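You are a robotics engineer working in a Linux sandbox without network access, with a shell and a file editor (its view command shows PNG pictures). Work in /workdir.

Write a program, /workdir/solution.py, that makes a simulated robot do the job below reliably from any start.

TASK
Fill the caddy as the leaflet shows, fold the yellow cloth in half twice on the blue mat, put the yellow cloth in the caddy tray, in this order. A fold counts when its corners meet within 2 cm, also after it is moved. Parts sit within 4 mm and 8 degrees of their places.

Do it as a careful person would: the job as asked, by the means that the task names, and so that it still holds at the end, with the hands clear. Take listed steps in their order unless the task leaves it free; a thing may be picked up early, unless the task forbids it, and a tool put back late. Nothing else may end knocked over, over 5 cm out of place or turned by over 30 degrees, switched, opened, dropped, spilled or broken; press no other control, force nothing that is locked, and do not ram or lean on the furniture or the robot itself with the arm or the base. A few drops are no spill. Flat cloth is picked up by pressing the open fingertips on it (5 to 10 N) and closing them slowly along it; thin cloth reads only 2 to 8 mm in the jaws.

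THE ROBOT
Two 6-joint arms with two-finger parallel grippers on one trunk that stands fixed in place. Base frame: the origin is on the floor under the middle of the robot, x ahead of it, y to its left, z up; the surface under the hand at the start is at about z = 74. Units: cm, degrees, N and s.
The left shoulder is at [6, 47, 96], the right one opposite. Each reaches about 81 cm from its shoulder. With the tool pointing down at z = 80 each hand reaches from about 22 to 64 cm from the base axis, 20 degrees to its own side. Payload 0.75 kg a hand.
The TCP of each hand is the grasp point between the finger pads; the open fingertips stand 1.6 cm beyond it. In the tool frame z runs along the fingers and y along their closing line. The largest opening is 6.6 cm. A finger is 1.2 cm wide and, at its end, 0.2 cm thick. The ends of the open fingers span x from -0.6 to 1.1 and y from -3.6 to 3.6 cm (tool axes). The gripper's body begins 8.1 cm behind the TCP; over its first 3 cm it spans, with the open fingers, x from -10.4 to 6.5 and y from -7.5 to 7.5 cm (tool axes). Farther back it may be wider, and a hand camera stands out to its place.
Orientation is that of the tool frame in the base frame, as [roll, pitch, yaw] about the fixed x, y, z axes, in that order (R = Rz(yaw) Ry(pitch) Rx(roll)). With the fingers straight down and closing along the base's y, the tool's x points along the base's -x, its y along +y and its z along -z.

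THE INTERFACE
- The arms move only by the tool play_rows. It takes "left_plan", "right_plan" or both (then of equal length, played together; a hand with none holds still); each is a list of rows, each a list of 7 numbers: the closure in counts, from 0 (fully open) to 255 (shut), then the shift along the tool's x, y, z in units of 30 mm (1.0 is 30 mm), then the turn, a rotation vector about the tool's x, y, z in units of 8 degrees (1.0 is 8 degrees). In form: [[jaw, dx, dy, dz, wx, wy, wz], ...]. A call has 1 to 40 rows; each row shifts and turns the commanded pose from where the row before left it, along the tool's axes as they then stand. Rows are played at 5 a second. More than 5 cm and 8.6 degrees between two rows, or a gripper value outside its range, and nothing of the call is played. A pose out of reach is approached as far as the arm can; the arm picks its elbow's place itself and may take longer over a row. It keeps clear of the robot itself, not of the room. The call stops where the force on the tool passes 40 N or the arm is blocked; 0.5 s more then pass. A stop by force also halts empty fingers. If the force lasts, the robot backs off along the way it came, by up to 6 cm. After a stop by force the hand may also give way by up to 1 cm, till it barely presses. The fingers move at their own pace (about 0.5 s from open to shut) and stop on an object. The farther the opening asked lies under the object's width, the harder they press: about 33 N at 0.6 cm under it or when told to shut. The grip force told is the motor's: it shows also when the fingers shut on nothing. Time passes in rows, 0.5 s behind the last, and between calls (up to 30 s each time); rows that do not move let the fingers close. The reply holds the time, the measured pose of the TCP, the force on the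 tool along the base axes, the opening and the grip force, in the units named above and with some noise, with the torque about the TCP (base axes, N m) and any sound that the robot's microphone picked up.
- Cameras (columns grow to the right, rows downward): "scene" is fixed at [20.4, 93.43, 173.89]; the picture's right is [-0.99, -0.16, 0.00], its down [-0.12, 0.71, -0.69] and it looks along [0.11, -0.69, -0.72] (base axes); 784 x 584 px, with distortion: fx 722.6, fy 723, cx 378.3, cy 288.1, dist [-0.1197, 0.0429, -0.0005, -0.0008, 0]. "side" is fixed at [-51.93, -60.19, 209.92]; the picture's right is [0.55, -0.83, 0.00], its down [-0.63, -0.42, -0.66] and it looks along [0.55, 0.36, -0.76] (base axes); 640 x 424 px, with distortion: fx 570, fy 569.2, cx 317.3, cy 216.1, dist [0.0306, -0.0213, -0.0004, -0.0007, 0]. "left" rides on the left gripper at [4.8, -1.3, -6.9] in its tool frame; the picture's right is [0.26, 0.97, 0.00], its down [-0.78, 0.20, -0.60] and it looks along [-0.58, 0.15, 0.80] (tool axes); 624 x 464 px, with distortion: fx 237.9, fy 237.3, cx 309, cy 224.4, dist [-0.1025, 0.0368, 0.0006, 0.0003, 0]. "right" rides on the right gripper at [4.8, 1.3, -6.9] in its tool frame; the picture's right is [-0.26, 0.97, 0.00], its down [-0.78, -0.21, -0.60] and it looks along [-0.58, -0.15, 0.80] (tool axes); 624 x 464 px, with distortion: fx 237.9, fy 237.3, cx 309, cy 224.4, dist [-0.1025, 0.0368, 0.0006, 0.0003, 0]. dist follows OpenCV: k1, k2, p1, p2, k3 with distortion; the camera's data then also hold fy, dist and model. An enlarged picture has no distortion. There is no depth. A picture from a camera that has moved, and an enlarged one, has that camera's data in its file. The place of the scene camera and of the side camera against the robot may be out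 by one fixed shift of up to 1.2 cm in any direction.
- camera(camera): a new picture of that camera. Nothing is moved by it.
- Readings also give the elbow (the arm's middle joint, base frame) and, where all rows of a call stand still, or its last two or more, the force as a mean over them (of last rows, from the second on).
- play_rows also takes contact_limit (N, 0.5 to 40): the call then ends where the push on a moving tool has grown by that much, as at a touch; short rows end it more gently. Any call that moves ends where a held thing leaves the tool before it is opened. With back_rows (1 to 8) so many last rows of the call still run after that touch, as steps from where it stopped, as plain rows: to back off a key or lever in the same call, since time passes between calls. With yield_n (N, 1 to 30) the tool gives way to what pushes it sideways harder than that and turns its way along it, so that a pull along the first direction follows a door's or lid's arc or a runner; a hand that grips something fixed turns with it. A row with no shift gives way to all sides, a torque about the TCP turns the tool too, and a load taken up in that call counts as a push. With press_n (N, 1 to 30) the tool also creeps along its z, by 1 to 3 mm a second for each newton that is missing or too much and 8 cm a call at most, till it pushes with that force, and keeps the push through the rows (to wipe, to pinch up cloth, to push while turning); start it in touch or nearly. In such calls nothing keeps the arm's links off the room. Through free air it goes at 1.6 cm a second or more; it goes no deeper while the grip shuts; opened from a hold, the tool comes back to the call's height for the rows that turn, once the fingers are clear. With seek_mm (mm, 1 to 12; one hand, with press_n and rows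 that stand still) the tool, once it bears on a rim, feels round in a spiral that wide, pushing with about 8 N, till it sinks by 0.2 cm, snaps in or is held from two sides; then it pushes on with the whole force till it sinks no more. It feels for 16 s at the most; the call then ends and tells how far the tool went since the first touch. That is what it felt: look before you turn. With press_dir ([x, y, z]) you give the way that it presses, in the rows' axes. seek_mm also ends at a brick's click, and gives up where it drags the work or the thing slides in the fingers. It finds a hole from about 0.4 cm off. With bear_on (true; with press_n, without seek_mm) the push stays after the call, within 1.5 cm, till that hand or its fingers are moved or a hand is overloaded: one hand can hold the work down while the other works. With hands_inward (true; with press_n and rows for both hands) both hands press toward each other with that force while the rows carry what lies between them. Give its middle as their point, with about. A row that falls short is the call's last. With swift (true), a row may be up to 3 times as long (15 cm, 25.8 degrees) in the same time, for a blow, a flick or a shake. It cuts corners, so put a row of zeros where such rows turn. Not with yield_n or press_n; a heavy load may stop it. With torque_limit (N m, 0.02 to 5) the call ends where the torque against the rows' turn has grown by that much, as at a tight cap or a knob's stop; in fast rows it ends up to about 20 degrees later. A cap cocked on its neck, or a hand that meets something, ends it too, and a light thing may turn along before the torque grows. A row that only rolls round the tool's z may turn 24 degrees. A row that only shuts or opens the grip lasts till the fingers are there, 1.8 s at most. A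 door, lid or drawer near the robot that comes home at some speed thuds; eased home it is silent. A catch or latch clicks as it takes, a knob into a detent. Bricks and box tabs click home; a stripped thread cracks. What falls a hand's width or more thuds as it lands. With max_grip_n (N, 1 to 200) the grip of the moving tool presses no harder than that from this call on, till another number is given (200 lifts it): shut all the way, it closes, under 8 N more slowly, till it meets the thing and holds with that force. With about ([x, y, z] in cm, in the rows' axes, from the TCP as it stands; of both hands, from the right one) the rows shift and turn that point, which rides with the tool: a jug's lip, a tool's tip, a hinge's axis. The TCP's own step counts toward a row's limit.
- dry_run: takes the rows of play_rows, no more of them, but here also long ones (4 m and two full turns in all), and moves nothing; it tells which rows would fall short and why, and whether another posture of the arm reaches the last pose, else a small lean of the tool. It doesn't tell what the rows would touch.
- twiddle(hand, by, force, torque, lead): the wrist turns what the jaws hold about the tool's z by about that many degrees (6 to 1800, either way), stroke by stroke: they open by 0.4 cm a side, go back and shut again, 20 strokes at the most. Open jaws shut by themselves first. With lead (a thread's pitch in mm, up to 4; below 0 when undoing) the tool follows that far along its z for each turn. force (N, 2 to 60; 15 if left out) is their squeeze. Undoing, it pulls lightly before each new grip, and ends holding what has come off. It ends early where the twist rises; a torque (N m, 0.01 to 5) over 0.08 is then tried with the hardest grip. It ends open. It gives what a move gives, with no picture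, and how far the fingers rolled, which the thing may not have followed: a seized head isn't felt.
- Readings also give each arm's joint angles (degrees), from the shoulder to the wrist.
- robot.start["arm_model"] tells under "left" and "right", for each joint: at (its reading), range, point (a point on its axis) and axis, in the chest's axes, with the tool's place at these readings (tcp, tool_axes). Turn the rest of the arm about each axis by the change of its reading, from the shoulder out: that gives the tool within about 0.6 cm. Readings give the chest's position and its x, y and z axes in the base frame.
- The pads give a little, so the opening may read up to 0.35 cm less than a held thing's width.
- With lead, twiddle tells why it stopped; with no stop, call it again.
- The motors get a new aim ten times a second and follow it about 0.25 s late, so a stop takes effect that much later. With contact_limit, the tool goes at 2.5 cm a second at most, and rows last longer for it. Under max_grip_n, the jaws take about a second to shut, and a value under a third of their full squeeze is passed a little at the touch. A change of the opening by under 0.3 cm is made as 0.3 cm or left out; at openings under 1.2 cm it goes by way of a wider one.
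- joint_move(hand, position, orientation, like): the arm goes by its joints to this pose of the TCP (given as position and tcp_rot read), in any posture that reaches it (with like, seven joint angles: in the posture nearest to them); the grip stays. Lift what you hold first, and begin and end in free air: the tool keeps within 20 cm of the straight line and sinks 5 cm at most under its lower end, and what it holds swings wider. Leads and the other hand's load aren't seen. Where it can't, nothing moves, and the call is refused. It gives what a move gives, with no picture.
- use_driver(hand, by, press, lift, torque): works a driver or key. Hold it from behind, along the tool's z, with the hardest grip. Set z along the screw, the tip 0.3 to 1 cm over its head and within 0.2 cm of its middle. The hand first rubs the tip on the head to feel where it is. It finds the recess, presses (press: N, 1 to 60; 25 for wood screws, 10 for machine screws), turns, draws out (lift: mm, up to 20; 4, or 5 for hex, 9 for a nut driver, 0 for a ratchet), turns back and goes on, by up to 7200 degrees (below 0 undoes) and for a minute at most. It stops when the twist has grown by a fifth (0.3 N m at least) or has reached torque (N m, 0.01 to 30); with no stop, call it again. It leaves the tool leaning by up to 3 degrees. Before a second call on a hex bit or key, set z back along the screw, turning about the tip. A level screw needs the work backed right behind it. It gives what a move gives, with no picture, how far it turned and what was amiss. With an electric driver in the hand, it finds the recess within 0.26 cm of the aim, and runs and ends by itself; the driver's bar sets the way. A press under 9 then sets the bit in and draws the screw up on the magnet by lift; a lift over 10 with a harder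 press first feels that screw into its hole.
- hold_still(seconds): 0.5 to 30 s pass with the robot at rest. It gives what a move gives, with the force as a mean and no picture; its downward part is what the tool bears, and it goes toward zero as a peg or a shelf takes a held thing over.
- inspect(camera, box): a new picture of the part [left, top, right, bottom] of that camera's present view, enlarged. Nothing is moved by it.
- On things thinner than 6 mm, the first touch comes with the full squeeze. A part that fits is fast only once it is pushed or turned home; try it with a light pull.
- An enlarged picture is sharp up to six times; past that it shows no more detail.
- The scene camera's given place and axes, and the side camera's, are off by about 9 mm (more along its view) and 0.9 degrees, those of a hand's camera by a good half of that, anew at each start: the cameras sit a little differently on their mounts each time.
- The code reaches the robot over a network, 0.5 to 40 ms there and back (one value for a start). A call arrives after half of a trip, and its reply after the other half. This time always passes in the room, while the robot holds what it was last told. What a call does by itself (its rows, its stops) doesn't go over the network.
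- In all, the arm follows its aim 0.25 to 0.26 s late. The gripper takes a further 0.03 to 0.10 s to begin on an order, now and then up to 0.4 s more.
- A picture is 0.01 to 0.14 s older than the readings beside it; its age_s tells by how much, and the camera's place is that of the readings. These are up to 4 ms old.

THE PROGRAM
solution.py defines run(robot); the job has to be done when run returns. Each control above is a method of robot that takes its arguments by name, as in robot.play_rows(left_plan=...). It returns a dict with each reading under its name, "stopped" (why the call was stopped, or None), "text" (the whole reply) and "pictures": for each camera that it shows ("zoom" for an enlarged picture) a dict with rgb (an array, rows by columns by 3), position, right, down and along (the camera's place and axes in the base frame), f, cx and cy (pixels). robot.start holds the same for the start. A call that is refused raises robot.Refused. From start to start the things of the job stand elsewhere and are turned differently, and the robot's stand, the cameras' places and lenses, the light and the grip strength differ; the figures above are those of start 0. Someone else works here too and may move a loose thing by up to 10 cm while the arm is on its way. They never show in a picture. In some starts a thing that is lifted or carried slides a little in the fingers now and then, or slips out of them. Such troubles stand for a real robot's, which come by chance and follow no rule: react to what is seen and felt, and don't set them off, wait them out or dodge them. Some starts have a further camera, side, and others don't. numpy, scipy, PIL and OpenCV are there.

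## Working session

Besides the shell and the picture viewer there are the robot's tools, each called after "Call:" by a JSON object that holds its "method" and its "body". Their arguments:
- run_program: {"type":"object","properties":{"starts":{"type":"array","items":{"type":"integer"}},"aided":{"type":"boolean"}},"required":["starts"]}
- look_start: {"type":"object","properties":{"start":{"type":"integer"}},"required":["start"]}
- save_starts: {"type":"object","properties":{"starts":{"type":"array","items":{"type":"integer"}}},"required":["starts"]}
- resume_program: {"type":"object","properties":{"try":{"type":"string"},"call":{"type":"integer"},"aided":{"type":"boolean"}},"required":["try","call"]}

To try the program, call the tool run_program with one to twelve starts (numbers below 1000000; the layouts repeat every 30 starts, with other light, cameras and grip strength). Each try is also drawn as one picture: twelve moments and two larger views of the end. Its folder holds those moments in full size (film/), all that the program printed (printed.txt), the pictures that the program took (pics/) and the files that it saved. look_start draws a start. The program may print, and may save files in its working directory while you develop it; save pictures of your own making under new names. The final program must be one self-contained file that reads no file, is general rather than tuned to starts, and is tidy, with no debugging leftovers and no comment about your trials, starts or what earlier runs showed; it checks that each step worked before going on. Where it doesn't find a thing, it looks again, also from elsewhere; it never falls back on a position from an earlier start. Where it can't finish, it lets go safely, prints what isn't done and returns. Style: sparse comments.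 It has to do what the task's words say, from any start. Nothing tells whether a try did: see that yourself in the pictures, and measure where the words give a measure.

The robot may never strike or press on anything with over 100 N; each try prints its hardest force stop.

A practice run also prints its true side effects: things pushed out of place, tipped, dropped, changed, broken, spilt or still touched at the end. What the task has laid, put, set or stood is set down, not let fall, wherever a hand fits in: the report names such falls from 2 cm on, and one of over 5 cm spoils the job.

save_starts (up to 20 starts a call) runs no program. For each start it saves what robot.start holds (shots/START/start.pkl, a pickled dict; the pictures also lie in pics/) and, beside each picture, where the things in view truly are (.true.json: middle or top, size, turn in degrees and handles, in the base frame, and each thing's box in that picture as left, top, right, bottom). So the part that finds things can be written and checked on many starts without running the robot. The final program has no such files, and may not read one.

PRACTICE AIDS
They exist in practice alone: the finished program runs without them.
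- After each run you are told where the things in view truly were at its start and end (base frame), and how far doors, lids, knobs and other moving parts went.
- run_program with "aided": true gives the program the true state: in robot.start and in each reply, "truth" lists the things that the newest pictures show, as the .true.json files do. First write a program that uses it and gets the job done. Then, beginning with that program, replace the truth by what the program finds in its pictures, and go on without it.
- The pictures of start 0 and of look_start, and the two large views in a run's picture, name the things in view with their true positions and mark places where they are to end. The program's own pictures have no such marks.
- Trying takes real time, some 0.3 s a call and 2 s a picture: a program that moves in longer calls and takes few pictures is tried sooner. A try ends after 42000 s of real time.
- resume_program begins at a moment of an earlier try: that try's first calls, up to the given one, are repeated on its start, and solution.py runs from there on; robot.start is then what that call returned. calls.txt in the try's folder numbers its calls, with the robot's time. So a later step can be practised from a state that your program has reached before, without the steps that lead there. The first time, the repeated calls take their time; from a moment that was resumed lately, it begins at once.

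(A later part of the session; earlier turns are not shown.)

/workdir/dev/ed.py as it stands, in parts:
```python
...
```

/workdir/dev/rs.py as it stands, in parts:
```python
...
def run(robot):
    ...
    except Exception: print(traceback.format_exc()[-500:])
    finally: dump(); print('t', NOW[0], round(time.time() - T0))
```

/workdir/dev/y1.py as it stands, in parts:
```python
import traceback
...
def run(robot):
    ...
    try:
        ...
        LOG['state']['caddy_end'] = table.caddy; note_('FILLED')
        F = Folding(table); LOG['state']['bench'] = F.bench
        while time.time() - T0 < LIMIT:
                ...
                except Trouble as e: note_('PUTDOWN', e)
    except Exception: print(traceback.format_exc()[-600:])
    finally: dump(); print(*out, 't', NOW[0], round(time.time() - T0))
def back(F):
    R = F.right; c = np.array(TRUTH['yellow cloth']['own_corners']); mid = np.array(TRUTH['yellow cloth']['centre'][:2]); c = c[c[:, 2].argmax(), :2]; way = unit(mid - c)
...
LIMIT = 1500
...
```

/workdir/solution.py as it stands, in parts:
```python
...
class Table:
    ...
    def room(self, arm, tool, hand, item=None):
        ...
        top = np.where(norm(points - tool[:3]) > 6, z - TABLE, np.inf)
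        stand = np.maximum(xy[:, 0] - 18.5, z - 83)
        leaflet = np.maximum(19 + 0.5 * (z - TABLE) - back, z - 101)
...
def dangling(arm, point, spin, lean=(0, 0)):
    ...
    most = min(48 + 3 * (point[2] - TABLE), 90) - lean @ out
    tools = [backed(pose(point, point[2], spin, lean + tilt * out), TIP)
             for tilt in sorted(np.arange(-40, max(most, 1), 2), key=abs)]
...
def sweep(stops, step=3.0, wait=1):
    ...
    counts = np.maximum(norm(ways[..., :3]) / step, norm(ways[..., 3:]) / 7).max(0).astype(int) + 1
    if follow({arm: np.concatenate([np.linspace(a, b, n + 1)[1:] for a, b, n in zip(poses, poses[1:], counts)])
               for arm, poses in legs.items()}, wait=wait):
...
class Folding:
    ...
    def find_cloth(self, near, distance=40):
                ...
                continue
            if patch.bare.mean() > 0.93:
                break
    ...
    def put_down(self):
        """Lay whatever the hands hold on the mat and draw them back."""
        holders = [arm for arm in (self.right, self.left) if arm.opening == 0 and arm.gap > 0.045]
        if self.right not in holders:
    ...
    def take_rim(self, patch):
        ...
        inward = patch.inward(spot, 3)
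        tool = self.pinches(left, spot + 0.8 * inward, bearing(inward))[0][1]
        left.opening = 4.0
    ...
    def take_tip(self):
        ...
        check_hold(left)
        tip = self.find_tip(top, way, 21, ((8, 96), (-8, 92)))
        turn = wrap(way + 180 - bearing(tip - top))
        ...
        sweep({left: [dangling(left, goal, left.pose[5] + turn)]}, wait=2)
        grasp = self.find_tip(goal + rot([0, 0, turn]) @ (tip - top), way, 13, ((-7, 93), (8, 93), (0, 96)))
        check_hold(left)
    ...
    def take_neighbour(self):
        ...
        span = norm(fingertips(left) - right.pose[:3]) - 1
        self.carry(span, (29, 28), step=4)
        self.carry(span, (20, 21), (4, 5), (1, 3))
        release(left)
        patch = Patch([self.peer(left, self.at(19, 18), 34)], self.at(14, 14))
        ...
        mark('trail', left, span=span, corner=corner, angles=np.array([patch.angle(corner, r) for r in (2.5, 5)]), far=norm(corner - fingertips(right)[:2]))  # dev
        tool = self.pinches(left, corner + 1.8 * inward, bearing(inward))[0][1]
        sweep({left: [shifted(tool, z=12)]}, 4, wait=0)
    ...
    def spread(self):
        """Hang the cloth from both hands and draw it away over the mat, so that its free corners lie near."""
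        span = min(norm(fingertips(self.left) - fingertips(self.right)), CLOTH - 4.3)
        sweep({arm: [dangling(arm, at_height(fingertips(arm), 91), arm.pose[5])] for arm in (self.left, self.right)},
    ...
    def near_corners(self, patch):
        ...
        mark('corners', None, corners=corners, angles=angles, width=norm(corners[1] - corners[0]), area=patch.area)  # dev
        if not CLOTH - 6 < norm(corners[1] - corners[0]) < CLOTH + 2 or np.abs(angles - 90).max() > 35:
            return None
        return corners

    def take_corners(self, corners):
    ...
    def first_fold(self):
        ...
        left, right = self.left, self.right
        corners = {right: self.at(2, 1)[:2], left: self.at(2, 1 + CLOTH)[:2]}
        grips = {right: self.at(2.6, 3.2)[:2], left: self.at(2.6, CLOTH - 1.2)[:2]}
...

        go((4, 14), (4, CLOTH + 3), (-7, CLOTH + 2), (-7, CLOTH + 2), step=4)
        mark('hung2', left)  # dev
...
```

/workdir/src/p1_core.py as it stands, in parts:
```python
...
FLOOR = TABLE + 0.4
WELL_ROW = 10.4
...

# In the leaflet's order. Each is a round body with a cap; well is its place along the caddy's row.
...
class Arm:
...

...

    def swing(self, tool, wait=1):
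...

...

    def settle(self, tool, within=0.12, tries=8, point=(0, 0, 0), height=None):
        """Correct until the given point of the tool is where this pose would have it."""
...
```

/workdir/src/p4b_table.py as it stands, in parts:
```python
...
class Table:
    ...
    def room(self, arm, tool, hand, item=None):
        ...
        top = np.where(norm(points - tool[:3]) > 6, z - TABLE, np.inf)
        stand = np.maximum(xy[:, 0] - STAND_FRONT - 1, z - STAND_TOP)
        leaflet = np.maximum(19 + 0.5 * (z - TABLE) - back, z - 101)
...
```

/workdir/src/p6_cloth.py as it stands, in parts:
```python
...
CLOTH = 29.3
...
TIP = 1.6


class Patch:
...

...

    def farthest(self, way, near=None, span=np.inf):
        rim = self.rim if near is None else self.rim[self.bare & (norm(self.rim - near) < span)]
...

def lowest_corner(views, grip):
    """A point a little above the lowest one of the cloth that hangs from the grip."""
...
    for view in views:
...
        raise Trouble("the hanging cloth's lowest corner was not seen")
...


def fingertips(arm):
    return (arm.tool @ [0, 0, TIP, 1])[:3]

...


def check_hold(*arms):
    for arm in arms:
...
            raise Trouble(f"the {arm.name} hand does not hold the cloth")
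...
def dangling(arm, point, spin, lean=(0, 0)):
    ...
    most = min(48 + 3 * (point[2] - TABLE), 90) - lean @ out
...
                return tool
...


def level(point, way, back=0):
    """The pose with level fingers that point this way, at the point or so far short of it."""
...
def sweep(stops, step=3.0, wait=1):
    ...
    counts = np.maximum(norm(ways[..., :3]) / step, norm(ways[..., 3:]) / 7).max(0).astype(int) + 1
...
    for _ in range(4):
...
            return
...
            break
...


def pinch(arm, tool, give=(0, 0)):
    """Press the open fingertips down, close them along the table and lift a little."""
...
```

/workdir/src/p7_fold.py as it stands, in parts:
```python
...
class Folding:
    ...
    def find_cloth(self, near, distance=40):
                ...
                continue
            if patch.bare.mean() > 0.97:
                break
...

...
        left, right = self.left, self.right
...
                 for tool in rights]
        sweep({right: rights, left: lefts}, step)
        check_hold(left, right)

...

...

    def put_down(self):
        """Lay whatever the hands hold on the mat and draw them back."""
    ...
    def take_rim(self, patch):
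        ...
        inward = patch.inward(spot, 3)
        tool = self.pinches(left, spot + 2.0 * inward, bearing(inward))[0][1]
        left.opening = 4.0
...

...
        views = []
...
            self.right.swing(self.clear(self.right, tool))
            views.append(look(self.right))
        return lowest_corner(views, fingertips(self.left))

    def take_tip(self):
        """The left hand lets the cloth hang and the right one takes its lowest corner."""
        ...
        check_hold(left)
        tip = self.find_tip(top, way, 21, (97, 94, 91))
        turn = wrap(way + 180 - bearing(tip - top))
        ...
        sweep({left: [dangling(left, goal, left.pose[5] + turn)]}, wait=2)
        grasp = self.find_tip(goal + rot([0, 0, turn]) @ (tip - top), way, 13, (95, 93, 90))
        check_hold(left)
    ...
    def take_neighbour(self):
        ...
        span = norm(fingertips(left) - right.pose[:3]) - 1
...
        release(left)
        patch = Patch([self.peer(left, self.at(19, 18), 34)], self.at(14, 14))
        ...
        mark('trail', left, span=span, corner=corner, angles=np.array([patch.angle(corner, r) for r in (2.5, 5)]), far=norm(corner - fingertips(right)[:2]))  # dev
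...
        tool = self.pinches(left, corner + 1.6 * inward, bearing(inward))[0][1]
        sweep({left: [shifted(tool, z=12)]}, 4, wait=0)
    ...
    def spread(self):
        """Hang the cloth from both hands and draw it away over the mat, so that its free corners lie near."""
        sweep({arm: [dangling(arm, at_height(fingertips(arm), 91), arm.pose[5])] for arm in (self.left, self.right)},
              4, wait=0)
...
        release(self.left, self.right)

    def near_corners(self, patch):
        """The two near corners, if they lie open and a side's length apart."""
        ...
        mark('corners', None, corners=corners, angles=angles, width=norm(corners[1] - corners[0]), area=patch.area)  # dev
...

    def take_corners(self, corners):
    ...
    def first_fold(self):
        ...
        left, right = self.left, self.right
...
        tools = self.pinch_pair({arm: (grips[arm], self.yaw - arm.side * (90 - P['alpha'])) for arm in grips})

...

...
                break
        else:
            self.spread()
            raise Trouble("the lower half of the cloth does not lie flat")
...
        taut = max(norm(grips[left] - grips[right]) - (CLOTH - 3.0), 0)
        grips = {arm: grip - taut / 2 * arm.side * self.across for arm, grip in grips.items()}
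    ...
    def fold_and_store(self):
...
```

View /workdir/view/a.png

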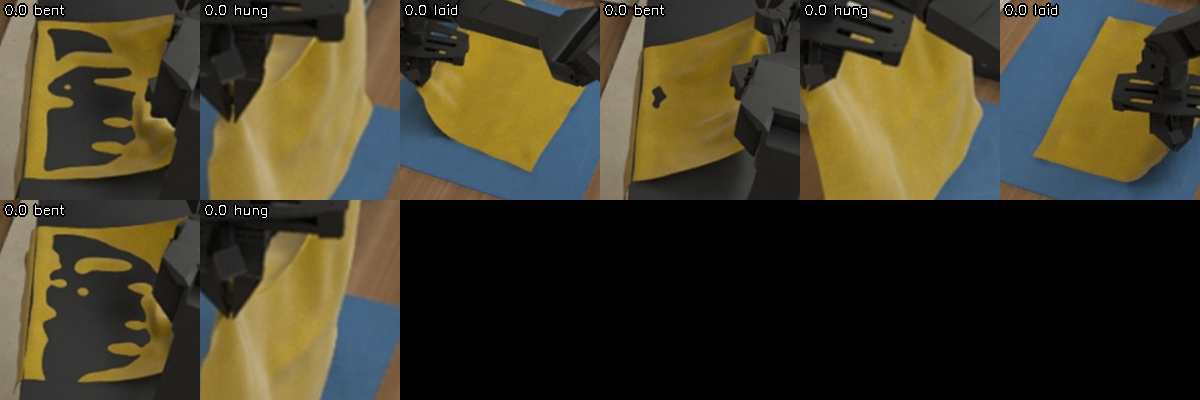

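```bash
cd /workdir
python3 - <<'E'
import sys; sys.path.insert(0,'dev')
from ed import ed
ed('src/p1_core.py',
('    def swing(', '    def settle('), '''    def turning(self, start, end, count):
        """Poses on which each joint turns evenly, so that the wrist never passes through straight."""
        joints = np.linspace(self.joints_for(start), self.joints_for(end), count + 1)[1:] + self.error[:6]
        return [frame_pose(matrix) for matrix in self.base(self.error) @ self.chain(joints)]

    def swing(self, tool, wait=1):
        count = int(np.abs(self.joints_for(tool) - self.joints_for(self.pose)).max() / 8) + 1
        return follow({self: self.turning(self.pose, tool, count)}, wait=wait)

    def untangle(self):
        """Go back to the first posture if the wrist has flipped over."""
        if self.joints[4] < 0 or abs(self.joints[3]) > 150:
            home = [list(self.robot.start[f"{self.name}_{key}"]) for key in ("position", "tcp_rot", "joint angles")]
            self.note(self.robot.joint_move(hand=self.name, position=home[0], orientation=home[1], like=home[2]))

''',
'WELL_ROW = 10.4\n', 'WELL_ROW = 10.4\nSTAND_FRONT, STAND_TOP = 17.5, 83.0\n')
ed('src/p4b_table.py', 'np.maximum(xy[:, 0] - 18.5, z - 83)', 'np.maximum(xy[:, 0] - STAND_FRONT - 1, z - STAND_TOP)')
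ed('src/p6_cloth.py',
('def lowest_corner', 'def fingertips'), '''def lowest_corner(views, grip):
    """A point a little above the lowest one of the cloth that hangs from the grip."""
    heights = np.arange(max(grip[2] - 1.45 * CLOTH, RIM + 2), grip[2] - 0.3 * CLOTH, 0.3)
    spots = np.array([at_height(grid(grip, 13, 0.3), z) for z in heights])
    votes = np.zeros(spots.shape[:3])
    for view in views:
        yellow = cv2.dilate(cv2.erode(np.uint8(view.mask("yellow")), disc(1)), disc(4))
        votes += sample(np.maximum(yellow, 0.6 * view.mask("dark")), view.project(spots))
    hull = spots[largest(votes > 2.5)]
    if len(hull) < 300:
        raise Trouble("the hanging cloth's lowest corner was not seen")
    tip = np.median(hull[hull[:, 2] < hull[0, 2] + 0.1], 0)
    return np.median(hull[(norm(hull - tip) < 2.5) & (np.abs(hull[:, 2] - tip[2] - 1.0) < 0.3)], 0)


''',
('    tools = [backed(pose(point, point[2], spin, lean + tilt * out), TIP)', 'def level'), '''    for short in range(30):
        for tilt in sorted(np.arange(-40, max(most, 1), 3), key=abs):
            tool = backed(pose(point[:2] - short * out, point[2], spin, lean + tilt * out), TIP)
            if arm.stretch(tool) < 60 and arm.reaches(tool, 57.5 + norm(tool[3:5]) / 18):
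                return tool
    raise Trouble(f"the {arm.name} hand cannot hold the cloth there")


''',
('    if follow({arm: np.concatenate([np.linspace', 'def pinch'), '''    paths = {arm: [] for arm in legs}
    for arm, poses in legs.items():
        for start, end, count in zip(poses, poses[1:], counts):
            line = list(np.linspace(start, end, count + 1)[1:])
            bent = min(arm.joints_for(tool)[4] for tool in line) > 10
            paths[arm] += line if bent else arm.turning(start, end, count)
    holders = [arm for arm in paths if holding(arm)]
    for _ in range(4):
        stopped = follow(paths, wait=wait)
        if not stopped:
            return
        check_hold(*holders)
        if "left the tool" not in stopped:
            break
        done = sum(norm(np.array(path)[:, :3] - arm.pose[:3]) for arm, path in paths.items()).argmin()
        paths = {arm: path[done:] for arm, path in paths.items()}
    raise Trouble("a move was stopped")


''',
'''def check_hold(*arms):
    for arm in arms:
        if arm.gap < 0.045:''', '''def holding(arm):
    return arm.opening == 0 and arm.gap > 0.035


def check_hold(*arms):
    for arm in arms:
        if not holding(arm):''')
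ed('src/p7_fold.py',
'patch.bare.mean() > 0.93', 'patch.bare.mean() > 0.97',
('    def carry(', '    def put_down'), '''    def carry(self, span, *stops, step=4.5, over=None):
        """Move both hands, this far apart, through stops (x, z) over the bench or another place."""
        left, right = self.left, self.right
        over = np.r_[self.at(0, 2)[:2], self.yaw] if over is None else over
        rights = [self.clear(right, dangling(right, placed(over, [x, 0, MAT_TOP + z]), over[2] + 60)) for x, z in stops]
        lefts = [dangling(left, backed(shifted(tool, span * heading(over[2] + 90)), -TIP)[:3], over[2] - 60)
                 for tool in rights]
        sweep({right: rights, left: lefts}, step)
        check_hold(left, right)

    def over_stand(self, span, *stops):
        """Carry through stops (distance, elevation) from the front edge of the robot's own stand."""
        stops = [(0, STAND_TOP - MAT_TOP) + distance * heading(180 - elevation) for distance, elevation in stops]
        self.carry(span, *stops, over=np.array([STAND_FRONT, -span / 2, 0]))

    def straighten(self, hang=20.5):
        """A hanging edge keeps the curl of lying and would tuck under. Bending it over an edge takes that out."""
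        self.over_stand(SPAN, (hang + 4, 112), *[(hang, elevation) for elevation in (90, 65, 40, 15, 40, 65, 90)],
                        (hang + 5, 104))

''',
'if arm.opening == 0 and arm.gap > 0.045]', 'if holding(arm)]',
'spot + 0.8 * inward', 'spot + 2.0 * inward',
('    def find_tip', '    def take_tip'), '''    def find_tip(self, near, way, back, heights):
        views = []
        for turn, z in zip((18, -18, 0), heights):
            aim = way + turn - 8
            tool = pose(near[:2] - back * heading(way + turn), z + 0.17 * back, aim, 80 * heading(aim))
            self.right.swing(self.clear(self.right, tool))
            views.append(look(self.right))
        return lowest_corner(views, fingertips(self.left))

''',
'((8, 96), (-8, 92))', '(97, 94, 91)',
'((-7, 93), (8, 93), (0, 96))', '(95, 93, 90)',
'''        self.carry(span, (29, 28), step=4)
        self.carry(span, (20, 21), (4, 5), (1, 3))
''', '''        self.over_stand(span - 6, (30, 120))
        self.over_stand(span, (19, 115), (17, 60), (28, 12))
        mark('combed')  # dev
        self.over_stand(span, (33, 60), (31, 100))
        self.carry(span, (29, 29), (20, 22), (4, 5), (1, 3))
''',
'''        tool = self.pinches(left, corner + 1.8 * inward''', '''        if not (patch.square(corner, 30) and CLOTH - 7 < norm(corner - fingertips(right)[:2]) < CLOTH + 1):
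            raise Trouble("no corner trails behind")
        tool = self.pinches(left, corner + 1.6 * inward''',
('        span = min(norm(fingertips(self.left) - fingertips(self.right)), CLOTH - 4.3)', '    def near_corners'), '''        sweep({arm: [dangling(arm, at_height(fingertips(arm), 91), arm.pose[5])] for arm in (self.left, self.right)},
              4, wait=0)
        self.carry(SPAN - 2, (8, 31))
        self.straighten()
        self.carry(SPAN, (-4, 31))
        mark('hung')  # dev
        self.carry(SPAN, (-3, 28), (4, 24.5), (12, 17), (21, 7), (25, 3))
        release(self.left, self.right)

''',
'''        if not CLOTH - 6 < norm(corners[1] - corners[0]) < CLOTH + 2 or np.abs(angles - 90).max() > 35:
            return None
        return corners
''', '''        return corners if abs(norm(corners[1] - corners[0]) - CLOTH + 1) < 2.5 and patch.square(corners, 25) else None
''',
('        corners = {right: self.at(2, 1)[:2]', '        tools = self.pinch_pair({arm: (grips'), '''        grips = {right: self.at(2.6, 3.2)[:2], left: self.at(2.6, 3.2 + SPAN)[:2]}
''',
('        go((4, 14), (4, CLOTH + 3)', '        taut = '), '''        for hang in (20.5, 19.5, 21.5):
            go((6, 14), (6, CLOTH + 2), step=4)
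            self.straighten(hang)
            go((-6, CLOTH + 2), step=4)
            mark('hung2')  # dev
            go((-5, CLOTH - 1.3), (2, CLOTH - 5), (12.5, CLOTH - 15.3), step=4)
            go((8, 11.5), (2.5, 7.5), step=2.3)
            corners, flat = {}, True
            for arm, grip in grips.items():
                patch = Patch([look(arm)], grip)
                corners[arm] = patch.farthest(arm.side * self.across - self.ahead, grip, 10)
                flat &= patch.square(corners[arm], 18, (1.5, 3))
                mark('lower', None, corner=corners[arm], angle=np.array([patch.angle(corners[arm], r) for r in (1.5, 3)]))  # dev
            if flat and abs(norm(corners[left] - corners[right]) - CLOTH) < 1.5:
                break
        else:
            self.spread()
            raise Trouble("the lower half of the cloth does not lie flat")
        across = unit(corners[left] - corners[right])
        grips = {arm: corners[arm] - P['in1'] * left_of(across) - (P['out'] * arm.side + P['bias1']) * across for arm in grips}
''',
('        corners = self.near_corners(patch := ', '        self.take_corners(corners)'), '''        corners = self.near_corners(patch := self.find_cloth(self.at(12, 14)[:2]))
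        if corners is None or patch.area < 0.62 * CLOTH ** 2:
            self.take_rim(patch)
            self.take_tip()
            self.take_neighbour()
            self.spread()
            corners = self.near_corners(self.find_cloth(self.at(12, 14)[:2]))
        if corners is None:
            raise Trouble("the cloth does not lie open")
''')
ed('src/p6_cloth.py', 'TIP = 1.6\n', 'SPAN = CLOTH - 4.8\nTIP = 1.6\n',
'    def farthest(', '''    def square(self, corners, within, radii=(2.5, 5)):
        return all(np.all(np.abs(self.angle(corners, radius) - 90) < within) for radius in radii)

    def farthest(''')
ed('dev/y1.py', "alpha=[22], out=[1.5]", "alpha=[45], out=[1.4], in1=[1.4]", "SHOTS = {'hung', 'hung2', 'over'}", "SHOTS = {'hung', 'hung2', 'over', 'combed'}")
E
cat src/p4_items.py src/p5_caddy.py
```

```text
# ---------------------------------------------------------------- finding the items

def item_evidence(view, item, spots):
    """For each spot, how well the picture shows the item standing there, from 0 to 1."""
    camera = view.frame
    near = unit(camera[:2, 3] - spots[..., :2])
    aside = left_of(near)

    def around(image, radius, angles, z):
        offsets = radius * heading(np.array(angles))
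        return sample(image, view.project(
            np.array([spots + at_height(a * near + b * aside, z) for a, b in offsets]), camera))

    def stands_out(inner, angles, z):
        return np.clip(norm(around(shades, body + 0.7, angles, z) - inner) / 1.2 - 0.7, 0, 1).mean(0)

    body, waist, shades = item.width / 2, 0.52 * item.shoulder, np.sqrt(view.rgb)
    top = around(view.mask(item.cap), item.cap_width / 4, (0, 90, 180, 270), item.height).mean(0)
    top *= stands_out(around(shades, 0, (0,), item.height), range(80, 281, 40), item.height) ** 1.5
    label = np.sqrt(np.mean([around(view.mask(item.label), body, (-40, 0, 40), waist + dz)
                             for dz in (-0.6, 0.6)], (0, 1)))
    label *= stands_out(around(shades, body, (-40, 0, 40), waist).mean(0), (-90, 90), waist)
    ground = around(view.mask("wood") | view.mask("blue"), body + 1.2, (-100, -50, 0, 50, 100), 0).mean(0)
    from_above = norm(camera[:2, 3] - spots[:, :2]) < 0.2 * (camera[2, 3] - spots[:, 2])
    return (top * np.maximum(label, 0.7 * from_above)
            * np.where(spots[:, 2] > TABLE, 1, np.clip(0.35 + 1.5 * ground, 0, 1)))


def outline_contrast(view, item, spots):
    """For each spot, how sharply the colour changes across the outline of the item standing there."""
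    camera = view.frame
    offset = camera[:3, 3] - spots.mean(0)
    near = bearing(offset)
    body, cap = item.width / 2, item.cap_width / 2
    flank = np.degrees(np.arccos(min(body / norm(offset[:2]), 1)))
    marks = [(body, near + side * flank, z) for side in (-1, 1) for z in np.linspace(0.4, 1, 7) * item.shoulder]
    marks += [(r, near + a, z) for r, z in ((cap, item.height), (body, item.shoulder))
              for a in np.linspace(flank, 360 - flank, 14)]
    radius, angle, z = np.transpose(marks)
    inner, outer = (sample(np.sqrt(view.rgb), view.project(
        spots[:, None] + at_height((radius[:, None] + gap) * heading(angle), z), camera))
        for gap in np.array([-1, 1]) * norm(offset) / 200)
    shown = (inner.min(-1) > 0) & (outer.min(-1) > 0)
    return np.sqrt(norm(inner - outer))[:, shown.all(0)].sum(1)


def find_item(views, item, near, span, foot=TABLE):
    """Where the item stands upright within span of near, or None."""
    spots = at_height(grid(near, span, 0.4).reshape(-1, 2), foot)
    evidence = np.array([item_evidence(view, item, spots) for view in views])
    best = (evidence ** 2).sum(0).argmax()
    witnesses = [view for view, e in zip(views, evidence[:, best]) if e > 0.35]
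    if len(witnesses) < min(2, (len(views) + 1) // 2):
        return None
    spots = at_height(grid(spots[best], 0.9, 0.05).reshape(-1, 2), foot)
    return spots[sum(outline_contrast(view, item, spots) for view in witnesses).argmax(), :2]


# ---------------------------------------------------------------- filling the caddy

def holding(point, yaw, tilt):
    """The pose that has the point between its fingertips, with a level closing line."""
    return shifted(pose(point, point[2], yaw, tilt * heading(yaw)), -0.4 * np.sin(np.radians(tilt)) * heading(yaw))


def grip_height(item):
    return max(4.6, item.shoulder - 1.8)


Grasp = namedtuple("Grasp", "arm tilt take put room")


class Filling:
    def __init__(self, table):
        self.table, self.left, self.right, self.spots = table, table.left, table.right, table.spots
        self.room, self.well = table.room, table.well

    def best_yaw(self, arm, item, foot, tilt, spare, wanted):
        hand, best = hand_points(min(item.width + spare, arm.OPEN)), (-9, None)
        for turn in sorted(range(-140, 141, 10), key=abs):
            tool = holding(foot + [0, 0, grip_height(item)], bearing(arm.outward(foot)) + turn, tilt)
            path = tool, backed(tool, 3), backed(tool, 6), backed(tool, 10)
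            if arm.reaches(tool, 59.8) and arm.reaches(path[-1], 59.8):
                room = min(wanted, *(self.room(arm, p, hand, item) for p in path)) - abs(turn) / 600
                best = max(best, (room, tool[5]), key=lambda option: option[0])
        return best

    def plan(self, item, source, target):
        options = []
        for arm in (self.right, self.left):
            for tilt in range(0, 69, 4):
                put_room, put = self.best_yaw(arm, item, target, tilt, 0.5, 0.9)
                if put is not None:
                    take_room, take = self.best_yaw(arm, item, source, tilt, 2.0, 1.5)
                    if take is not None:
                        options.append(Grasp(arm, tilt, take, put, min(put_room, 0.6 * take_room)))
        return max(options, key=lambda grasp: grasp.room - grasp.tilt / 200, default=None)

    def overview(self, arm, point, distance=36, turn=0):
        park(self.left if arm is self.right else self.right)
        ahead = arm.outward(point)
        stances = [facing(at_height(point, TABLE + 3), distance, bearing(ahead) + turn, tilt * ahead)
                   for tilt in range(10, 51, 5)]
        travel(arm, next((s for s in stances if arm.reaches(s, 57)), within_reach(arm, stances[0])))
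        view = look(arm)
        caddy = track_caddy(view, self.table.caddy)
        if caddy is not None:
            self.table.caddy = caddy
        return view

    def pick(self, item, grasp):
        arm, spot = grasp.arm, self.spots[item]
        park(self.left if arm is self.right else self.right)
        arm.opening = arm.OPEN
        tool = holding(spot + [0, 0, grip_height(item)], grasp.take, grasp.tilt)
        travel(arm, backed(tool, 10))
        seen = find_item([look(arm)], item, spot, 1.2, spot[2])
        if seen is None:
            raise Trouble(f"the {item.name} is no longer where it stood")
        if norm(seen - spot[:2]) > 0.7:
            tool, spot = shifted(tool, seen - spot[:2]), at_height(seen, spot[2])
        arm.opening = min(item.width + 2.0, arm.OPEN)
        arm.move(backed(tool, 7), backed(tool, 1), step=2.5, wait=1)
        arm.settle(tool, 0.15, 5, height=0.2)
        foot = (np.linalg.inv(arm.tool) @ [*spot, 1])[:3] * [1, 0, 1]
        arm.jaws(item.width - 0.2, rows=5, wait=1)
        arm.jaws(0)
        note_('grip', arm.gap, arm.grip, seen - spot[:2], foot); LOG['ev'].append((NCALL[0], item.name, foot, arm.tool))
        if abs(arm.gap - item.width) > 0.6:
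            raise Trouble(f"the {item.name} was not gripped")
        return foot

    def carry(self, item, grasp, foot, target):
        arm = grasp.arm
        tool = holding(target, grasp.put, grasp.tilt)
        tool[:3] = target - pose_frame(tool)[:3, :3] @ foot
        rim = at_height(item.width / 2 * heading(np.arange(0, 360, 45)), 0) @ arm.tool[:3, :3] + foot
        hand = np.concatenate([hand_points(item.width), rim])
        for lift in range(6, 16):
            top = arm.pose[2] + lift
            stops = raised(arm.pose, top), arm.unwound(raised(tool, top))
            if all(self.room(arm, p, hand, item) > 2 for p in np.linspace(*stops, 30)):
                break
        arm.move(*stops, shifted(tool, z=1), step=2.5, wait=1)
        return tool

    def seat(self, item, grasp, foot):
        """Dip the tipped item's low edge into the well, draw it against the wall and right it."""
        arm, well, ahead = grasp.arm, self.well(item), heading(grasp.put)
        self.carry(item, grasp, foot, at_height(well, RIM + 1))

        def footed(forward, aside, z, tip):
            tool = holding(well, grasp.put, grasp.tilt + tip)
            tool[:3] = at_height(well[:2] + forward * ahead + aside * left_of(ahead), RIM + z)
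            tool[:3] -= pose_frame(tool)[:3, :3] @ foot
            return tool

        def depth():
            return RIM - (arm.tool @ [*foot, 1])[2]

        def rep(tag):
            d = (arm.tool @ [*foot, 1])[:3] - well; note_(tag, np.array([d[:2] @ ahead, d[:2] @ left_of(ahead), d[2] - 2.6]), arm.gap, arm.force); look(arm)
        for aside, sweep in ((0, 0.25), (0.2, 0.5), (-0.2, 0.5)):
            arm.settle(footed(sweep + 0.1, aside, 0.9, 9), 0.12, 5, foot, 0.3)
            rep('hover')
            arm.move(footed(sweep, aside, -0.5, 9), footed(0, aside + 0.1, -0.7, 9),
                     footed(-sweep, aside - 0.1, -0.9, 9), footed(-sweep / 2, aside, -1.7, 0),
                     step=0.15, turn=1.5, wait=1)
            rep('dipped')
            if depth() > 0.7:
                break
        arm.move(shifted(arm.pose, z=depth() - 3.0), step=0.4, wait=1)
        rep('down')
        arm.jaws(item.width + 0.5, rows=2)
        arm.move(backed(arm.pose, 10), step=2.5)
        arm.opening = arm.OPEN

    def fill(self):
        for item in ITEMS:
            views = [self.overview(self.right, self.spots[item], 30, turn) for turn in (35, -35)]
            for other in ITEMS[ITEMS.index(item):]:
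                seen = find_item(views, other, self.spots[other], 12)
                if seen is not None:
                    if other is item or norm(seen - self.spots[other][:2]) > .4: note_('again', other.name, seen - self.spots[other][:2])
                    self.spots[other] = at_height(seen, TABLE)
            grasp = self.plan(item, self.spots[item], self.well(item))
            note_(item.name, grasp and (grasp.arm.name, np.array(grasp[1:])))
            if grasp is None or grasp.room < -0.35:
                continue
            foot = self.pick(item, grasp)
            self.seat(item, grasp, foot)
            old = self.table.caddy
            view = self.overview(grasp.arm, placed(self.table.caddy, [0, 5]))
            self.spots[item] = self.well(item)
            seen = find_item([view], item, self.well(item), 1.2, FLOOR)
            note_('done', self.table.caddy - old, None if seen is None else seen - self.well(item)[:2], TRUTH[item.name]['foot_top_z'], TRUTH[item.name]['tilt'])
```

```bash
cd /workdir && cat src/p3_survey.py
```

```text
# ---------------------------------------------------------------- mat, caddy and calibration

Marks = namedtuple("Marks", "view thing points rays normals")


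def find_rectangle(views, colour, size, yaws):
    """Rough place of the rectangle of this size that has this colour inside and wood around it."""
    votes = [(view, 1.0 * view.mask(colour) - view.mask("wood")) for view in views]
    best = size.prod() / 3, None
    for yaw in yaws:
        spots = placed(np.array([50, 0, yaw]), grid((0, 0), 75, 1.0))
        vote = np.clip(sum(sample(m, v.project(at_height(spots, TABLE))) for v, m in votes), -1, 1)
        inner, outer = (cv2.boxFilter(vote, -1, tuple(int(s) + band for s in size), normalize=False)
                        for band in (0, 6))
        score = 2 * inner - outer
        if score.max() > best[0]:
            best = score.max(), np.r_[spots.reshape(-1, 2)[score.argmax()], yaw]
    return best[1]


def border(size):
    """Points round a rectangle, with their outward directions."""
    corners = size / 2 * [[-1, -1], [1, -1], [1, 1], [-1, 1]]
    sides = [np.linspace(a, b, 42)[1:-1] for a, b in zip(corners, np.roll(corners, -1, 0))]
    return np.concatenate(sides), np.repeat([-90, 0, 90, 180], 40)


def edge_marks(view, thing, colour, place, points, outward, span):
    """Where the colour gives way to wood, sought within span pixels of these points."""
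    outward, expected = heading(place[2] + outward), placed(place, points)
    pixels = view.project(expected)
    normals = unit(left_of(view.project(expected + 0.01 * at_height(left_of(outward), 0)) - pixels))
    steps = np.arange(-span - 5, span + 5.1, 0.5)
    lines = pixels[:, None] + steps[:, None] * normals[:, None]
    inside, wood = (np.roll(ndimage.uniform_filter1d(sample(view.mask(name), lines), 5), shift, 1)
                    for name, shift in ((colour, 7), ("wood", -7)))
    between = (inside * wood > 0.9) & (np.abs(steps) <= span)
    rise = np.maximum(np.gradient(sample(view.tint("orange"), lines), axis=1), 1e-3)
    peak = steps[(rise * between).argmax(1)]
    offset = np.average(steps + 0 * rise, 1, rise ** 2 * (np.abs(steps - peak[:, None]) <= 2.5))
    found = between.any(1)
    return Marks(view, thing, points[found], view.rays(pixels + offset[:, None] * normals)[found], normals[found])


def mat_marks(view, mat, span):
    points, outward = border(MAT_SIZE)
    return edge_marks(view, "mat", "blue", mat, at_height(points, MAT_TOP), outward, span)


def wall_marks(view, caddy, span):
    points, outward = border(CADDY_SIZE)
    faces_camera = ((view.frame[:2, 3] - placed(caddy, points)) * heading(caddy[2] + outward)).sum(1) > 0
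    heights = np.where(faces_camera, TABLE, np.where(points[:, 1] > WELL_ROW - 3, RIM, WALL_TOP))
    return edge_marks(view, "caddy", "dark", caddy, at_height(points, heights), outward, span)


def ring(item, count=16):
    return at_height([item.well, WELL_ROW] + (item.width / 2 + 0.3) * heading(np.arange(count) * 360 / count), RIM)


def find_caddy(view):
    """Rough place of the caddy from the row of coloured rims round its wells, or None."""
    cell = 0.2
    spots = grid(view.on_level(view.size * [0.5, 0.25], RIM), 36, cell)
    pixels, answers = view.project(at_height(spots, RIM)), []
    for item in ITEMS:
        tint = sample(view.tint(item.colour), pixels)
        offsets = np.round((ring(item)[:, :2] - [item.well, WELL_ROW]) / cell).astype(int)
        around = np.sort([np.roll(tint, -o[::-1], (0, 1)) for o in offsets], 0)[3]
        answer = np.clip((around - cv2.dilate(tint, disc(item.width / 4 / cell)) - 4) / 20, 0, 1)
        answers.append(cv2.GaussianBlur(cv2.dilate(answer, disc(3)), (0, 0), 1.5))
    best = 2.3, None
    for yaw in np.arange(-180, 0, 1.5):
        offsets = placed(np.array([0, 0, yaw]), [[item.well, 0] for item in ITEMS]) / cell
        score = sum(np.roll(a, -np.round(o[::-1]).astype(int), (0, 1)) for a, o in zip(answers, offsets))
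        if score.max() > best[0]:
            best = score.max(), np.r_[spots.reshape(-1, 2)[score.argmax()] - WELL_ROW * heading(yaw + 90), yaw]
    if best[1] is None or len(rim_marks(view, best[1], 12).points) < 2 * 4:
        return None
    return best[1]


def rim_marks(view, caddy, span, items=ITEMS):
    """Middles of the rims that show whole, sought within span pixels of where they are expected."""
    points, found = [], []
    shifts = grid((0, 0), span, span / 24).reshape(-1, 1, 2)
    for item in items:
        outline = view.project(placed(caddy, ring(item, 24)))
        if not view.shows(outline).all() or np.linalg.eigvalsh(np.cov(outline.T))[0] < 6:
            continue
        tint = view.tint(item.colour)
        hole = sample(tint, 0.4 * outline + 0.6 * outline.mean(0) + shifts).mean(1, keepdims=True)
        contrast = sample(tint, outline + shifts) - hole
        score = np.sqrt(np.maximum(contrast, 0)).mean(1)
        best = contrast[score.argmax()]
        if best.min() > max(6, 0.3 * np.median(best)):
            shift = np.average(shifts[:, 0], 0, np.maximum(score - 0.9 * score.max(), 0))
            if np.abs(shift).max() < 0.85 * span:
                points.append([item.well, WELL_ROW, RIM])
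                found.append(view.project(placed(caddy, points[-1])) + shift)
    points, found = np.reshape(points, (-1, 3)), np.reshape(found, (-1, 2))
    return Marks(view, "caddy", points.repeat(2, 0), view.rays(found).repeat(2, 0),
                 np.tile(2.5 * np.eye(2), (len(points), 1)))


def mark_misfit(points, cameras, rays, normals):
    """Distance of the marks from where they were seen, in units of about a pixel."""
    local = np.einsum("ni,nij->nj", points - cameras[:, :3, 3], cameras[:, :3, :3])
    return 240 * ((local[:, :2] / local[:, 2:] - rays[:, :2]) * normals).sum(1)


def track_caddy(view, caddy):
    """The caddy's place, measured anew near the given one, or None."""
    camera = view.frame
    for span in (12, 4):
        marks = wall_marks(view, caddy, span), rim_marks(view, caddy, span)
        points, rays, normals = (np.concatenate(part) for part in list(zip(*marks))[2:])
        if len(points) < 25:
            return None

        def misfit(place):
            return mark_misfit(placed(place, points), camera[None].repeat(len(points), 0), rays, normals)

        caddy, covariance = robust_fit(misfit, caddy, caddy, (1, 1, 3), 0.4)
    return caddy if np.median(np.abs(misfit(caddy))) < 1 and np.trace(covariance) < 0.1 else None


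class Survey:
    """Fits the places of mat and caddy together with the errors of both arms and their cameras."""

    # distance, spin, lean outward, lean sideways
    STANCES = ((42, 0, 0, 0), (34, 65, -5, 0), (28, 60, 25, 25), (28, -25, 15, 30), (40, 0, 50, 0),
               (28, 25, 15, -30), (28, -60, 25, -25), (34, -65, -5, 0), (26, 0, -15, 0), (26, 0, 30, 0))

    def __init__(self, arms):
        self.arms, self.views, self.marks = arms, [], []
        self.mat = self.caddy = None

    def tour(self, arm, sights):
        for index, (distance, spin, out, aside) in enumerate(self.STANCES):
            sight = sights()[index % len(sights())]
            ahead = arm.outward(sight)
            stance = facing(at_height(sight, TABLE), distance, bearing(ahead) + spin,
                            out * ahead + aside * left_of(ahead))
            stance[2] = max(stance[2], CLEAR)
            arm.move(within_reach(arm, stance), wait=1)
            self.add(look(arm))
        blues = [sample(m.view.raw, m.view.project(m.rays, np.eye(4)) - 5 * m.normals)
                 for m in self.marks if m.view.arm is arm and m.thing == "mat" and len(m.points)]
        if not blues:
            raise Trouble(f"the {arm.name} camera does not see the mat")
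        arm.balance = MAT_COLOUR / np.median(np.concatenate(blues), 0)

    def add(self, view):
        self.views.append(view)
        self.marks.append(mat_marks(view, self.mat, 35))
        self.fit()
        if self.caddy is None:
            self.caddy = find_caddy(view)
        if self.caddy is not None:
            self.marks.append(rim_marks(view, self.caddy, 14))
            self.fit()

    def refine(self):
        self.marks = [mat_marks(view, self.mat, 4) for view in self.views]
        if self.caddy is not None:
            self.marks += [find(view, self.caddy, 5) for view in self.views for find in (rim_marks, wall_marks)]
        return self.fit()

    def fit(self):
        groups = []
        for number, arm in enumerate(self.arms):
            for thing in ("mat", "caddy"):
                marks = [m for m in self.marks if m.view.arm is arm and m.thing == thing and len(m.points)]
                if marks:
                    groups.append((number, thing, np.array([m.view.joints for m in marks]),
                                   np.array([m.view.reading for m in marks]),
                                   np.repeat(range(len(marks)), [len(m.points) for m in marks]),
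                                   *(np.concatenate(part) for part in list(zip(*marks))[2:])))
        if not groups:
            return np.inf

        def misfit(x):
            places, errors = {"mat": x[:3], "caddy": x[3:6]}, x[6:].reshape(2, -1)
            return np.concatenate([
                mark_misfit(placed(places[thing], points),
                            self.arms[number].camera(joints, readings, errors[number])[index], rays, normals)
                for number, thing, joints, readings, index, points, rays, normals in groups])

        places = np.r_[self.mat, np.zeros(3) if self.caddy is None else self.caddy]
        errors = np.concatenate([arm.error for arm in self.arms])
        x, self.cov = robust_fit(misfit, np.r_[places, errors], np.r_[places, 0 * errors],
                          np.r_[[10] * 6, Arm.ERROR_SPREAD, Arm.ERROR_SPREAD], 0.4)
        self.mat, self.caddy = x[:3], None if self.caddy is None else x[3:6]
        for arm, error in zip(self.arms, x[6:].reshape(2, -1)):
            arm.error = error
        return np.median(np.abs(misfit(x)))


CLEAR = TABLE + 19


def within_reach(arm, tool):
    """The pose, drawn toward the shoulder or pushed from it as far as the arm needs."""
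    options = (shifted(tool, way * size * arm.outward(tool)) for size in range(60) for way in (-1, 1))
    return next((option for option in options if arm.reaches(option, 57)), tool)


def raised(tool, z):
    return shifted(tool, z=max(z - tool[2], 0))


def travel(arm, tool):
    """Go there over the top of everything on the table."""
    if arm.move(raised(arm.pose, CLEAR), raised(tool, CLEAR), tool, wait=1):
        raise Trouble(f"the {arm.name} arm was stopped on its way")


def park(arm):
    rest = pose((30, 48 * arm.side), 106, 0)
    if norm(arm.pose[:3] - rest[:3]) > 4:
        travel(arm, rest)


def survey_table(robot, left, right):
    survey = Survey((left, right))
    views = [View(arm, robot.start["pictures"][arm.name]) for arm in (left, right)]
    park(right)
    for y in (22, 42, 2):
        left.move(pose((36, y), 112, 0), wait=1)
        views.append(look(left))
        survey.mat = find_rectangle(views, "blue", MAT_SIZE, range(-180, 0, 3))
        if survey.mat is not None:
            break
    else:
        raise Trouble("the blue mat was not found")
    survey.add(views[-1])

    def near_mat(*spots):
        return list(placed(np.r_[survey.mat[:2], wrap(survey.mat[2], 90)], spots))

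    def wells():
        return [] if survey.caddy is None else [placed(survey.caddy, [0, WELL_ROW])]

    survey.tour(left, lambda: near_mat((0, -12), (-12, 12), (-12, -14), (10, -18), (10, 12)))
    park(left)
    survey.tour(right, lambda: near_mat((0, -26), (-14, -24)) + wells())
    survey.refine()
    if survey.refine() > 1 or survey.caddy is None:
        raise Trouble("the mat and the caddy could not be measured")
    return survey
```

```bash
cd /workdir && sed -i 's/holding(/gripping(/g' src/p5_caddy.py && cat > dev/cy.py <<'E'
import traceback
SHOTS = {'hung', 'hung2', 'over', 'combed'}
LIMIT = 1500
CHOICES = dict(depth=[1.3], alpha=[45], out=[1.4], in1=[1.4], bias1=[0.3], skew=[0], bias2=[0.2], run=[19], skim=[10.3], roll=[22], low=[1.8], speed=[4], push=[3], deep=[1.4])
def cycles(F):
    rng = np.random.default_rng(); LOG['state']['bench'] = F.bench; t0 = time.time()
    while time.time() - t0 < LIMIT:
        CYCLE[0] += 1
        P.update({k: rng.choice(v) for k, v in CHOICES.items()})
        try:
            F.fold_and_store(); print('ok', end=' ')
            back(F)
        except Trouble as e:
            mark('fail', None, why=str(e)); print(LOG['marks'][-2]['tag'] if len(LOG['marks']) > 1 else str(e), end=' ')
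            try: F.put_down()
            except Trouble as e: note_('PUTDOWN', e)
            for a in (F.left, F.right): a.untangle()
def go(F, L, R): cycles(F)
def back(F):
    R = F.right; c = np.array(TRUTH['yellow cloth']['own_corners']); mid = np.array(TRUTH['yellow cloth']['centre'][:2]); c = c[c[:, 2].argmax(), :2]; way = unit(mid - c)
    tool = F.pinches(R, c + 4 * way, bearing(way))[0][1]; R.opening = 3.5; sweep({R: [shifted(tool, z=10)]}); n = len(LOG['marks']); pinch(R, shifted(tool, z=.6)); del LOG['marks'][n:]
    sweep({R: [dangling(R, p, 60) for p in (fingertips(R) + [0, 0, 40], F.at(8, 10, 42), F.at(10, 12, 20), F.at(8, 9, 7))]}, 4); release(R)
E
python3 - <<'E'
import sys; sys.path.insert(0,'dev')
from ed import ed
ed('dev/y1.py', ("        F = Folding(table)", "    except Exception"), "        cycles(Folding(table))\n", ("def back(F)", None), "", "print(*out, 't'", "print('t'", ("SHOTS =", "def run"), "")
E
echo 'LIMIT = 500' > dev/y2.py; dev/mk.sh dev/st.py dev/rs.py dev/cy.py dev/y2.py
```

```text
(no output)
```

Call:
{"method": "resume_program", "body": {"try": "013_start0", "call": 158, "aided": true}}

```text
start 0: the program ran to its end; ended at 499 s after 139 calls; force stops 1, the hardest at 40 N; side effects: none; picture: runs/037_start0/film.png
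truly, at the start (base frame, cm): air duster middle [32.5, -5.3, 79.9], turned -26.0 degrees; putty pot middle [27.5, -19.3, 76.8], turned 145.0 degrees; screen spray middle [33.4, -12.1, 79.3], turned 169.0 degrees; swab tube middle [28.5, -10.8, 78.0], turned -97.0 degrees; keyboard brush middle [26.7, -27.7, 77.8], turned -112.0 degrees; yellow cloth middle [53.8, 16.8, 76.0], its own corners [[41.8, 19.5, 75.6], [45.9, 15.8, 74.3], [55.4, 5.0, 74.3], [58.7, 21.7, 77.6]], 29% lying open; blue mat top [50.5, 17.5, 74.2], turned -100.0 degrees; caddy tray top [46.5, -17.3, 74.4], turned -100.0 degrees; caddy middle [49.5, -17.8, 75.5], turned -100.0 degrees
truly, at the end (base frame, cm): air duster middle [60.3, -11.9, 80.3], turned -81.0 degrees; putty pot middle [59.4, -17.2, 77.2], turned 153.0 degrees; screen spray middle [58.6, -22.1, 79.7], turned -127.0 degrees; swab tube middle [57.8, -26.3, 78.4], turned -74.0 degrees; keyboard brush middle [57.2, -30.1, 78.2], turned -94.0 degrees; yellow cloth middle [43.6, 13.9, 75.5], its own corners [[55.3, 9.4, 75.1], [36.3, 5.1, 74.3], [47.6, 17.9, 74.3], [35.6, 21.5, 74.3]], 36% lying open; blue mat top [50.5, 17.5, 74.2], turned -100.0 degrees; caddy tray top [45.6, -18.2, 74.4], turned -100.0 degrees; caddy middle [48.5, -18.7, 75.5], turned -100.0 degrees; fan carton middle [50.7, 51.4, 75.2], turned -93.0 degrees; white spares box right front ear middle [47.6, 60.8, 74.1], turned to -0.0 degrees (shut 90.0, open 0.0); white spares box right side middle [57.3, 59.1, 74.1], turned to 0.0 degrees (shut 90.0, open 0.0); white spares box inner wall middle [45.0, 73.7, 74.1], turned to 0.0 degrees (shut 90.0, open 0.0); white spares box wall top middle [47.5, 73.3, 74.1], turned to -0.0 degrees (shut 90.0, open 0.0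)
truly, parts that move: white spares box right front ear turns from 90 (shut) to 0 (open) degrees: -0 at the start, -0 to -0 on the way, -0 at the end; white spares box right side turns from 90 (shut) to 0 (open) degrees: 0 at the start, 0 to 0 on the way, 0 at the end; white spares box right back ear turns from 90 (shut) to 0 (open) degrees: 0 at the start, 0 to 0 on the way, 0 at the end; white spares box right lid wing turns from 90 (shut) to 0 (open) degrees: 0 at the start, 0 to 0 on the way, 0 at the end; white spares box inner wall turns from 90 (shut) to 0 (open) degrees: 0 at the start, 0 to 0 on the way, 0 at the end; white spares box wall top turns from 90 (shut) to 0 (open) degrees: -0 at the start, -0 to -0 on the way, -0 at the end; white spares box front wall turns from 90 (shut) to 0 (open) degrees: -0 at the start, -0 to -0 on the way, -0 at the end
pinched caught trail t 498.8 754
```

```bash
cd /workdir && python3 dev/tg.py 037 'caught|combed|trail|hung|corners|lower|strip|square|stored' 6; grep STOP runs/037*/log.txt | cut -c1-120; python3 dev/ms.py 037 'caught|trail|corners|lower|placed|strip|square|stored|fail'
```

```text
10
[53 346 392] STOP play_rows stopped in row 8 (left hand): the force on the tool passed its limit at 40 N (the readings a
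0.1 corners v1 corners=[[44.8,15.2],[42.4,20.1]] angles=[[112.2,72.6],[130.2,75.8]] width=5.6 area=245.0 c [[41.8,19.5,75.6],[45.9,15.8,74.3],[55.4,5.0,74.3],[58.7,21.7,77.6]] L [49.3,19.2,104.3] R [32.0,-28.3,94.7]
0.1 caught v10 c [[31.1,7.1,91.8],[43.8,4.9,102.0],[44.9,7.9,114.1],[42.3,7.0,99.6]] L [40.7,10.1,117.7] R [31.1,8.8,93.3]
0.1 trail v13 span=25.3 corner=[51.0,20.8] angles=[110.6,87.5] far=23.0 c [[32.2,4.9,79.0],[46.4,22.0,75.1],[37.7,24.7,76.5],[49.6,18.5,75.7]] L [50.8,20.2,99.0] R [33.2,6.3,77.5]
0.1 fail v15 why=a move was stopped c [[22.0,-11.1,107.2],[17.5,-10.7,80.1],[18.8,18.5,81.2],[23.3,10.3,105.8]] L [23.3,11.1,104.6] R [22.5,-10.5,105.6]
0.2 corners v17 corners=[[35.9,6.0],[38.2,33.7]] angles=[[116.7,105.6],[109.3,77.9]] width=27.9 area=516.9 c [[39.3,6.4,74.9],[49.3,3.3,74.5],[46.8,27.3,74.3],[37.6,32.7,74.4]] L [42.9,19.3,105.3] R [31.9,-27.8,96.0]
0.2 caught v26 c [[42.6,8.7,96.4],[44.4,4.2,89.7],[38.5,8.5,100.9],[37.2,6.7,115.2]] L [41.1,9.9,120.3] R [44.0,9.8,91.2]
0.2 fail v26 why=the right hand does not hold the cloth c [[42.6,8.7,96.4],[44.4,4.2,89.7],[38.5,8.5,100.9],[37.2,6.7,115.2]] L [41.1,9.9,120.3] R [44.0,9.8,91.2]
0.3 corners v28 corners=[[35.9,14.6],[38.5,20.8]] angles=[[113.4,153.5],[91.2,140.6]] width=6.7 area=261.4 c [[49.3,17.9,74.3],[54.4,9.7,74.3],[45.9,18.2,74.3],[37.1,14.1,74.3]] L [45.9,17.4,104.5] R [32.0,-28.1,95.9]
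0.3 caught v37 c [[42.1,8.0,97.1],[46.1,6.3,91.2],[38.8,6.6,99.9],[38.4,5.6,117.2]] L [41.2,9.9,117.7] R [46.1,8.7,91.3]
0.3 trail v40 span=26.1 corner=[48.4,13.0] angles=[118.8,107.8] far=16.7 c [[48.3,12.1,74.8],[32.6,5.9,79.4],[45.1,22.1,74.3],[35.3,27.4,74.3]] L [50.8,20.5,99.0] R [33.0,6.4,77.5]
0.3 fail v40 why=no corner trails behind c [[48.3,12.1,74.8],[32.6,5.9,79.4],[45.1,22.1,74.3],[35.3,27.4,74.3]] L [50.8,20.5,99.0] R [33.0,6.4,77.5]
```

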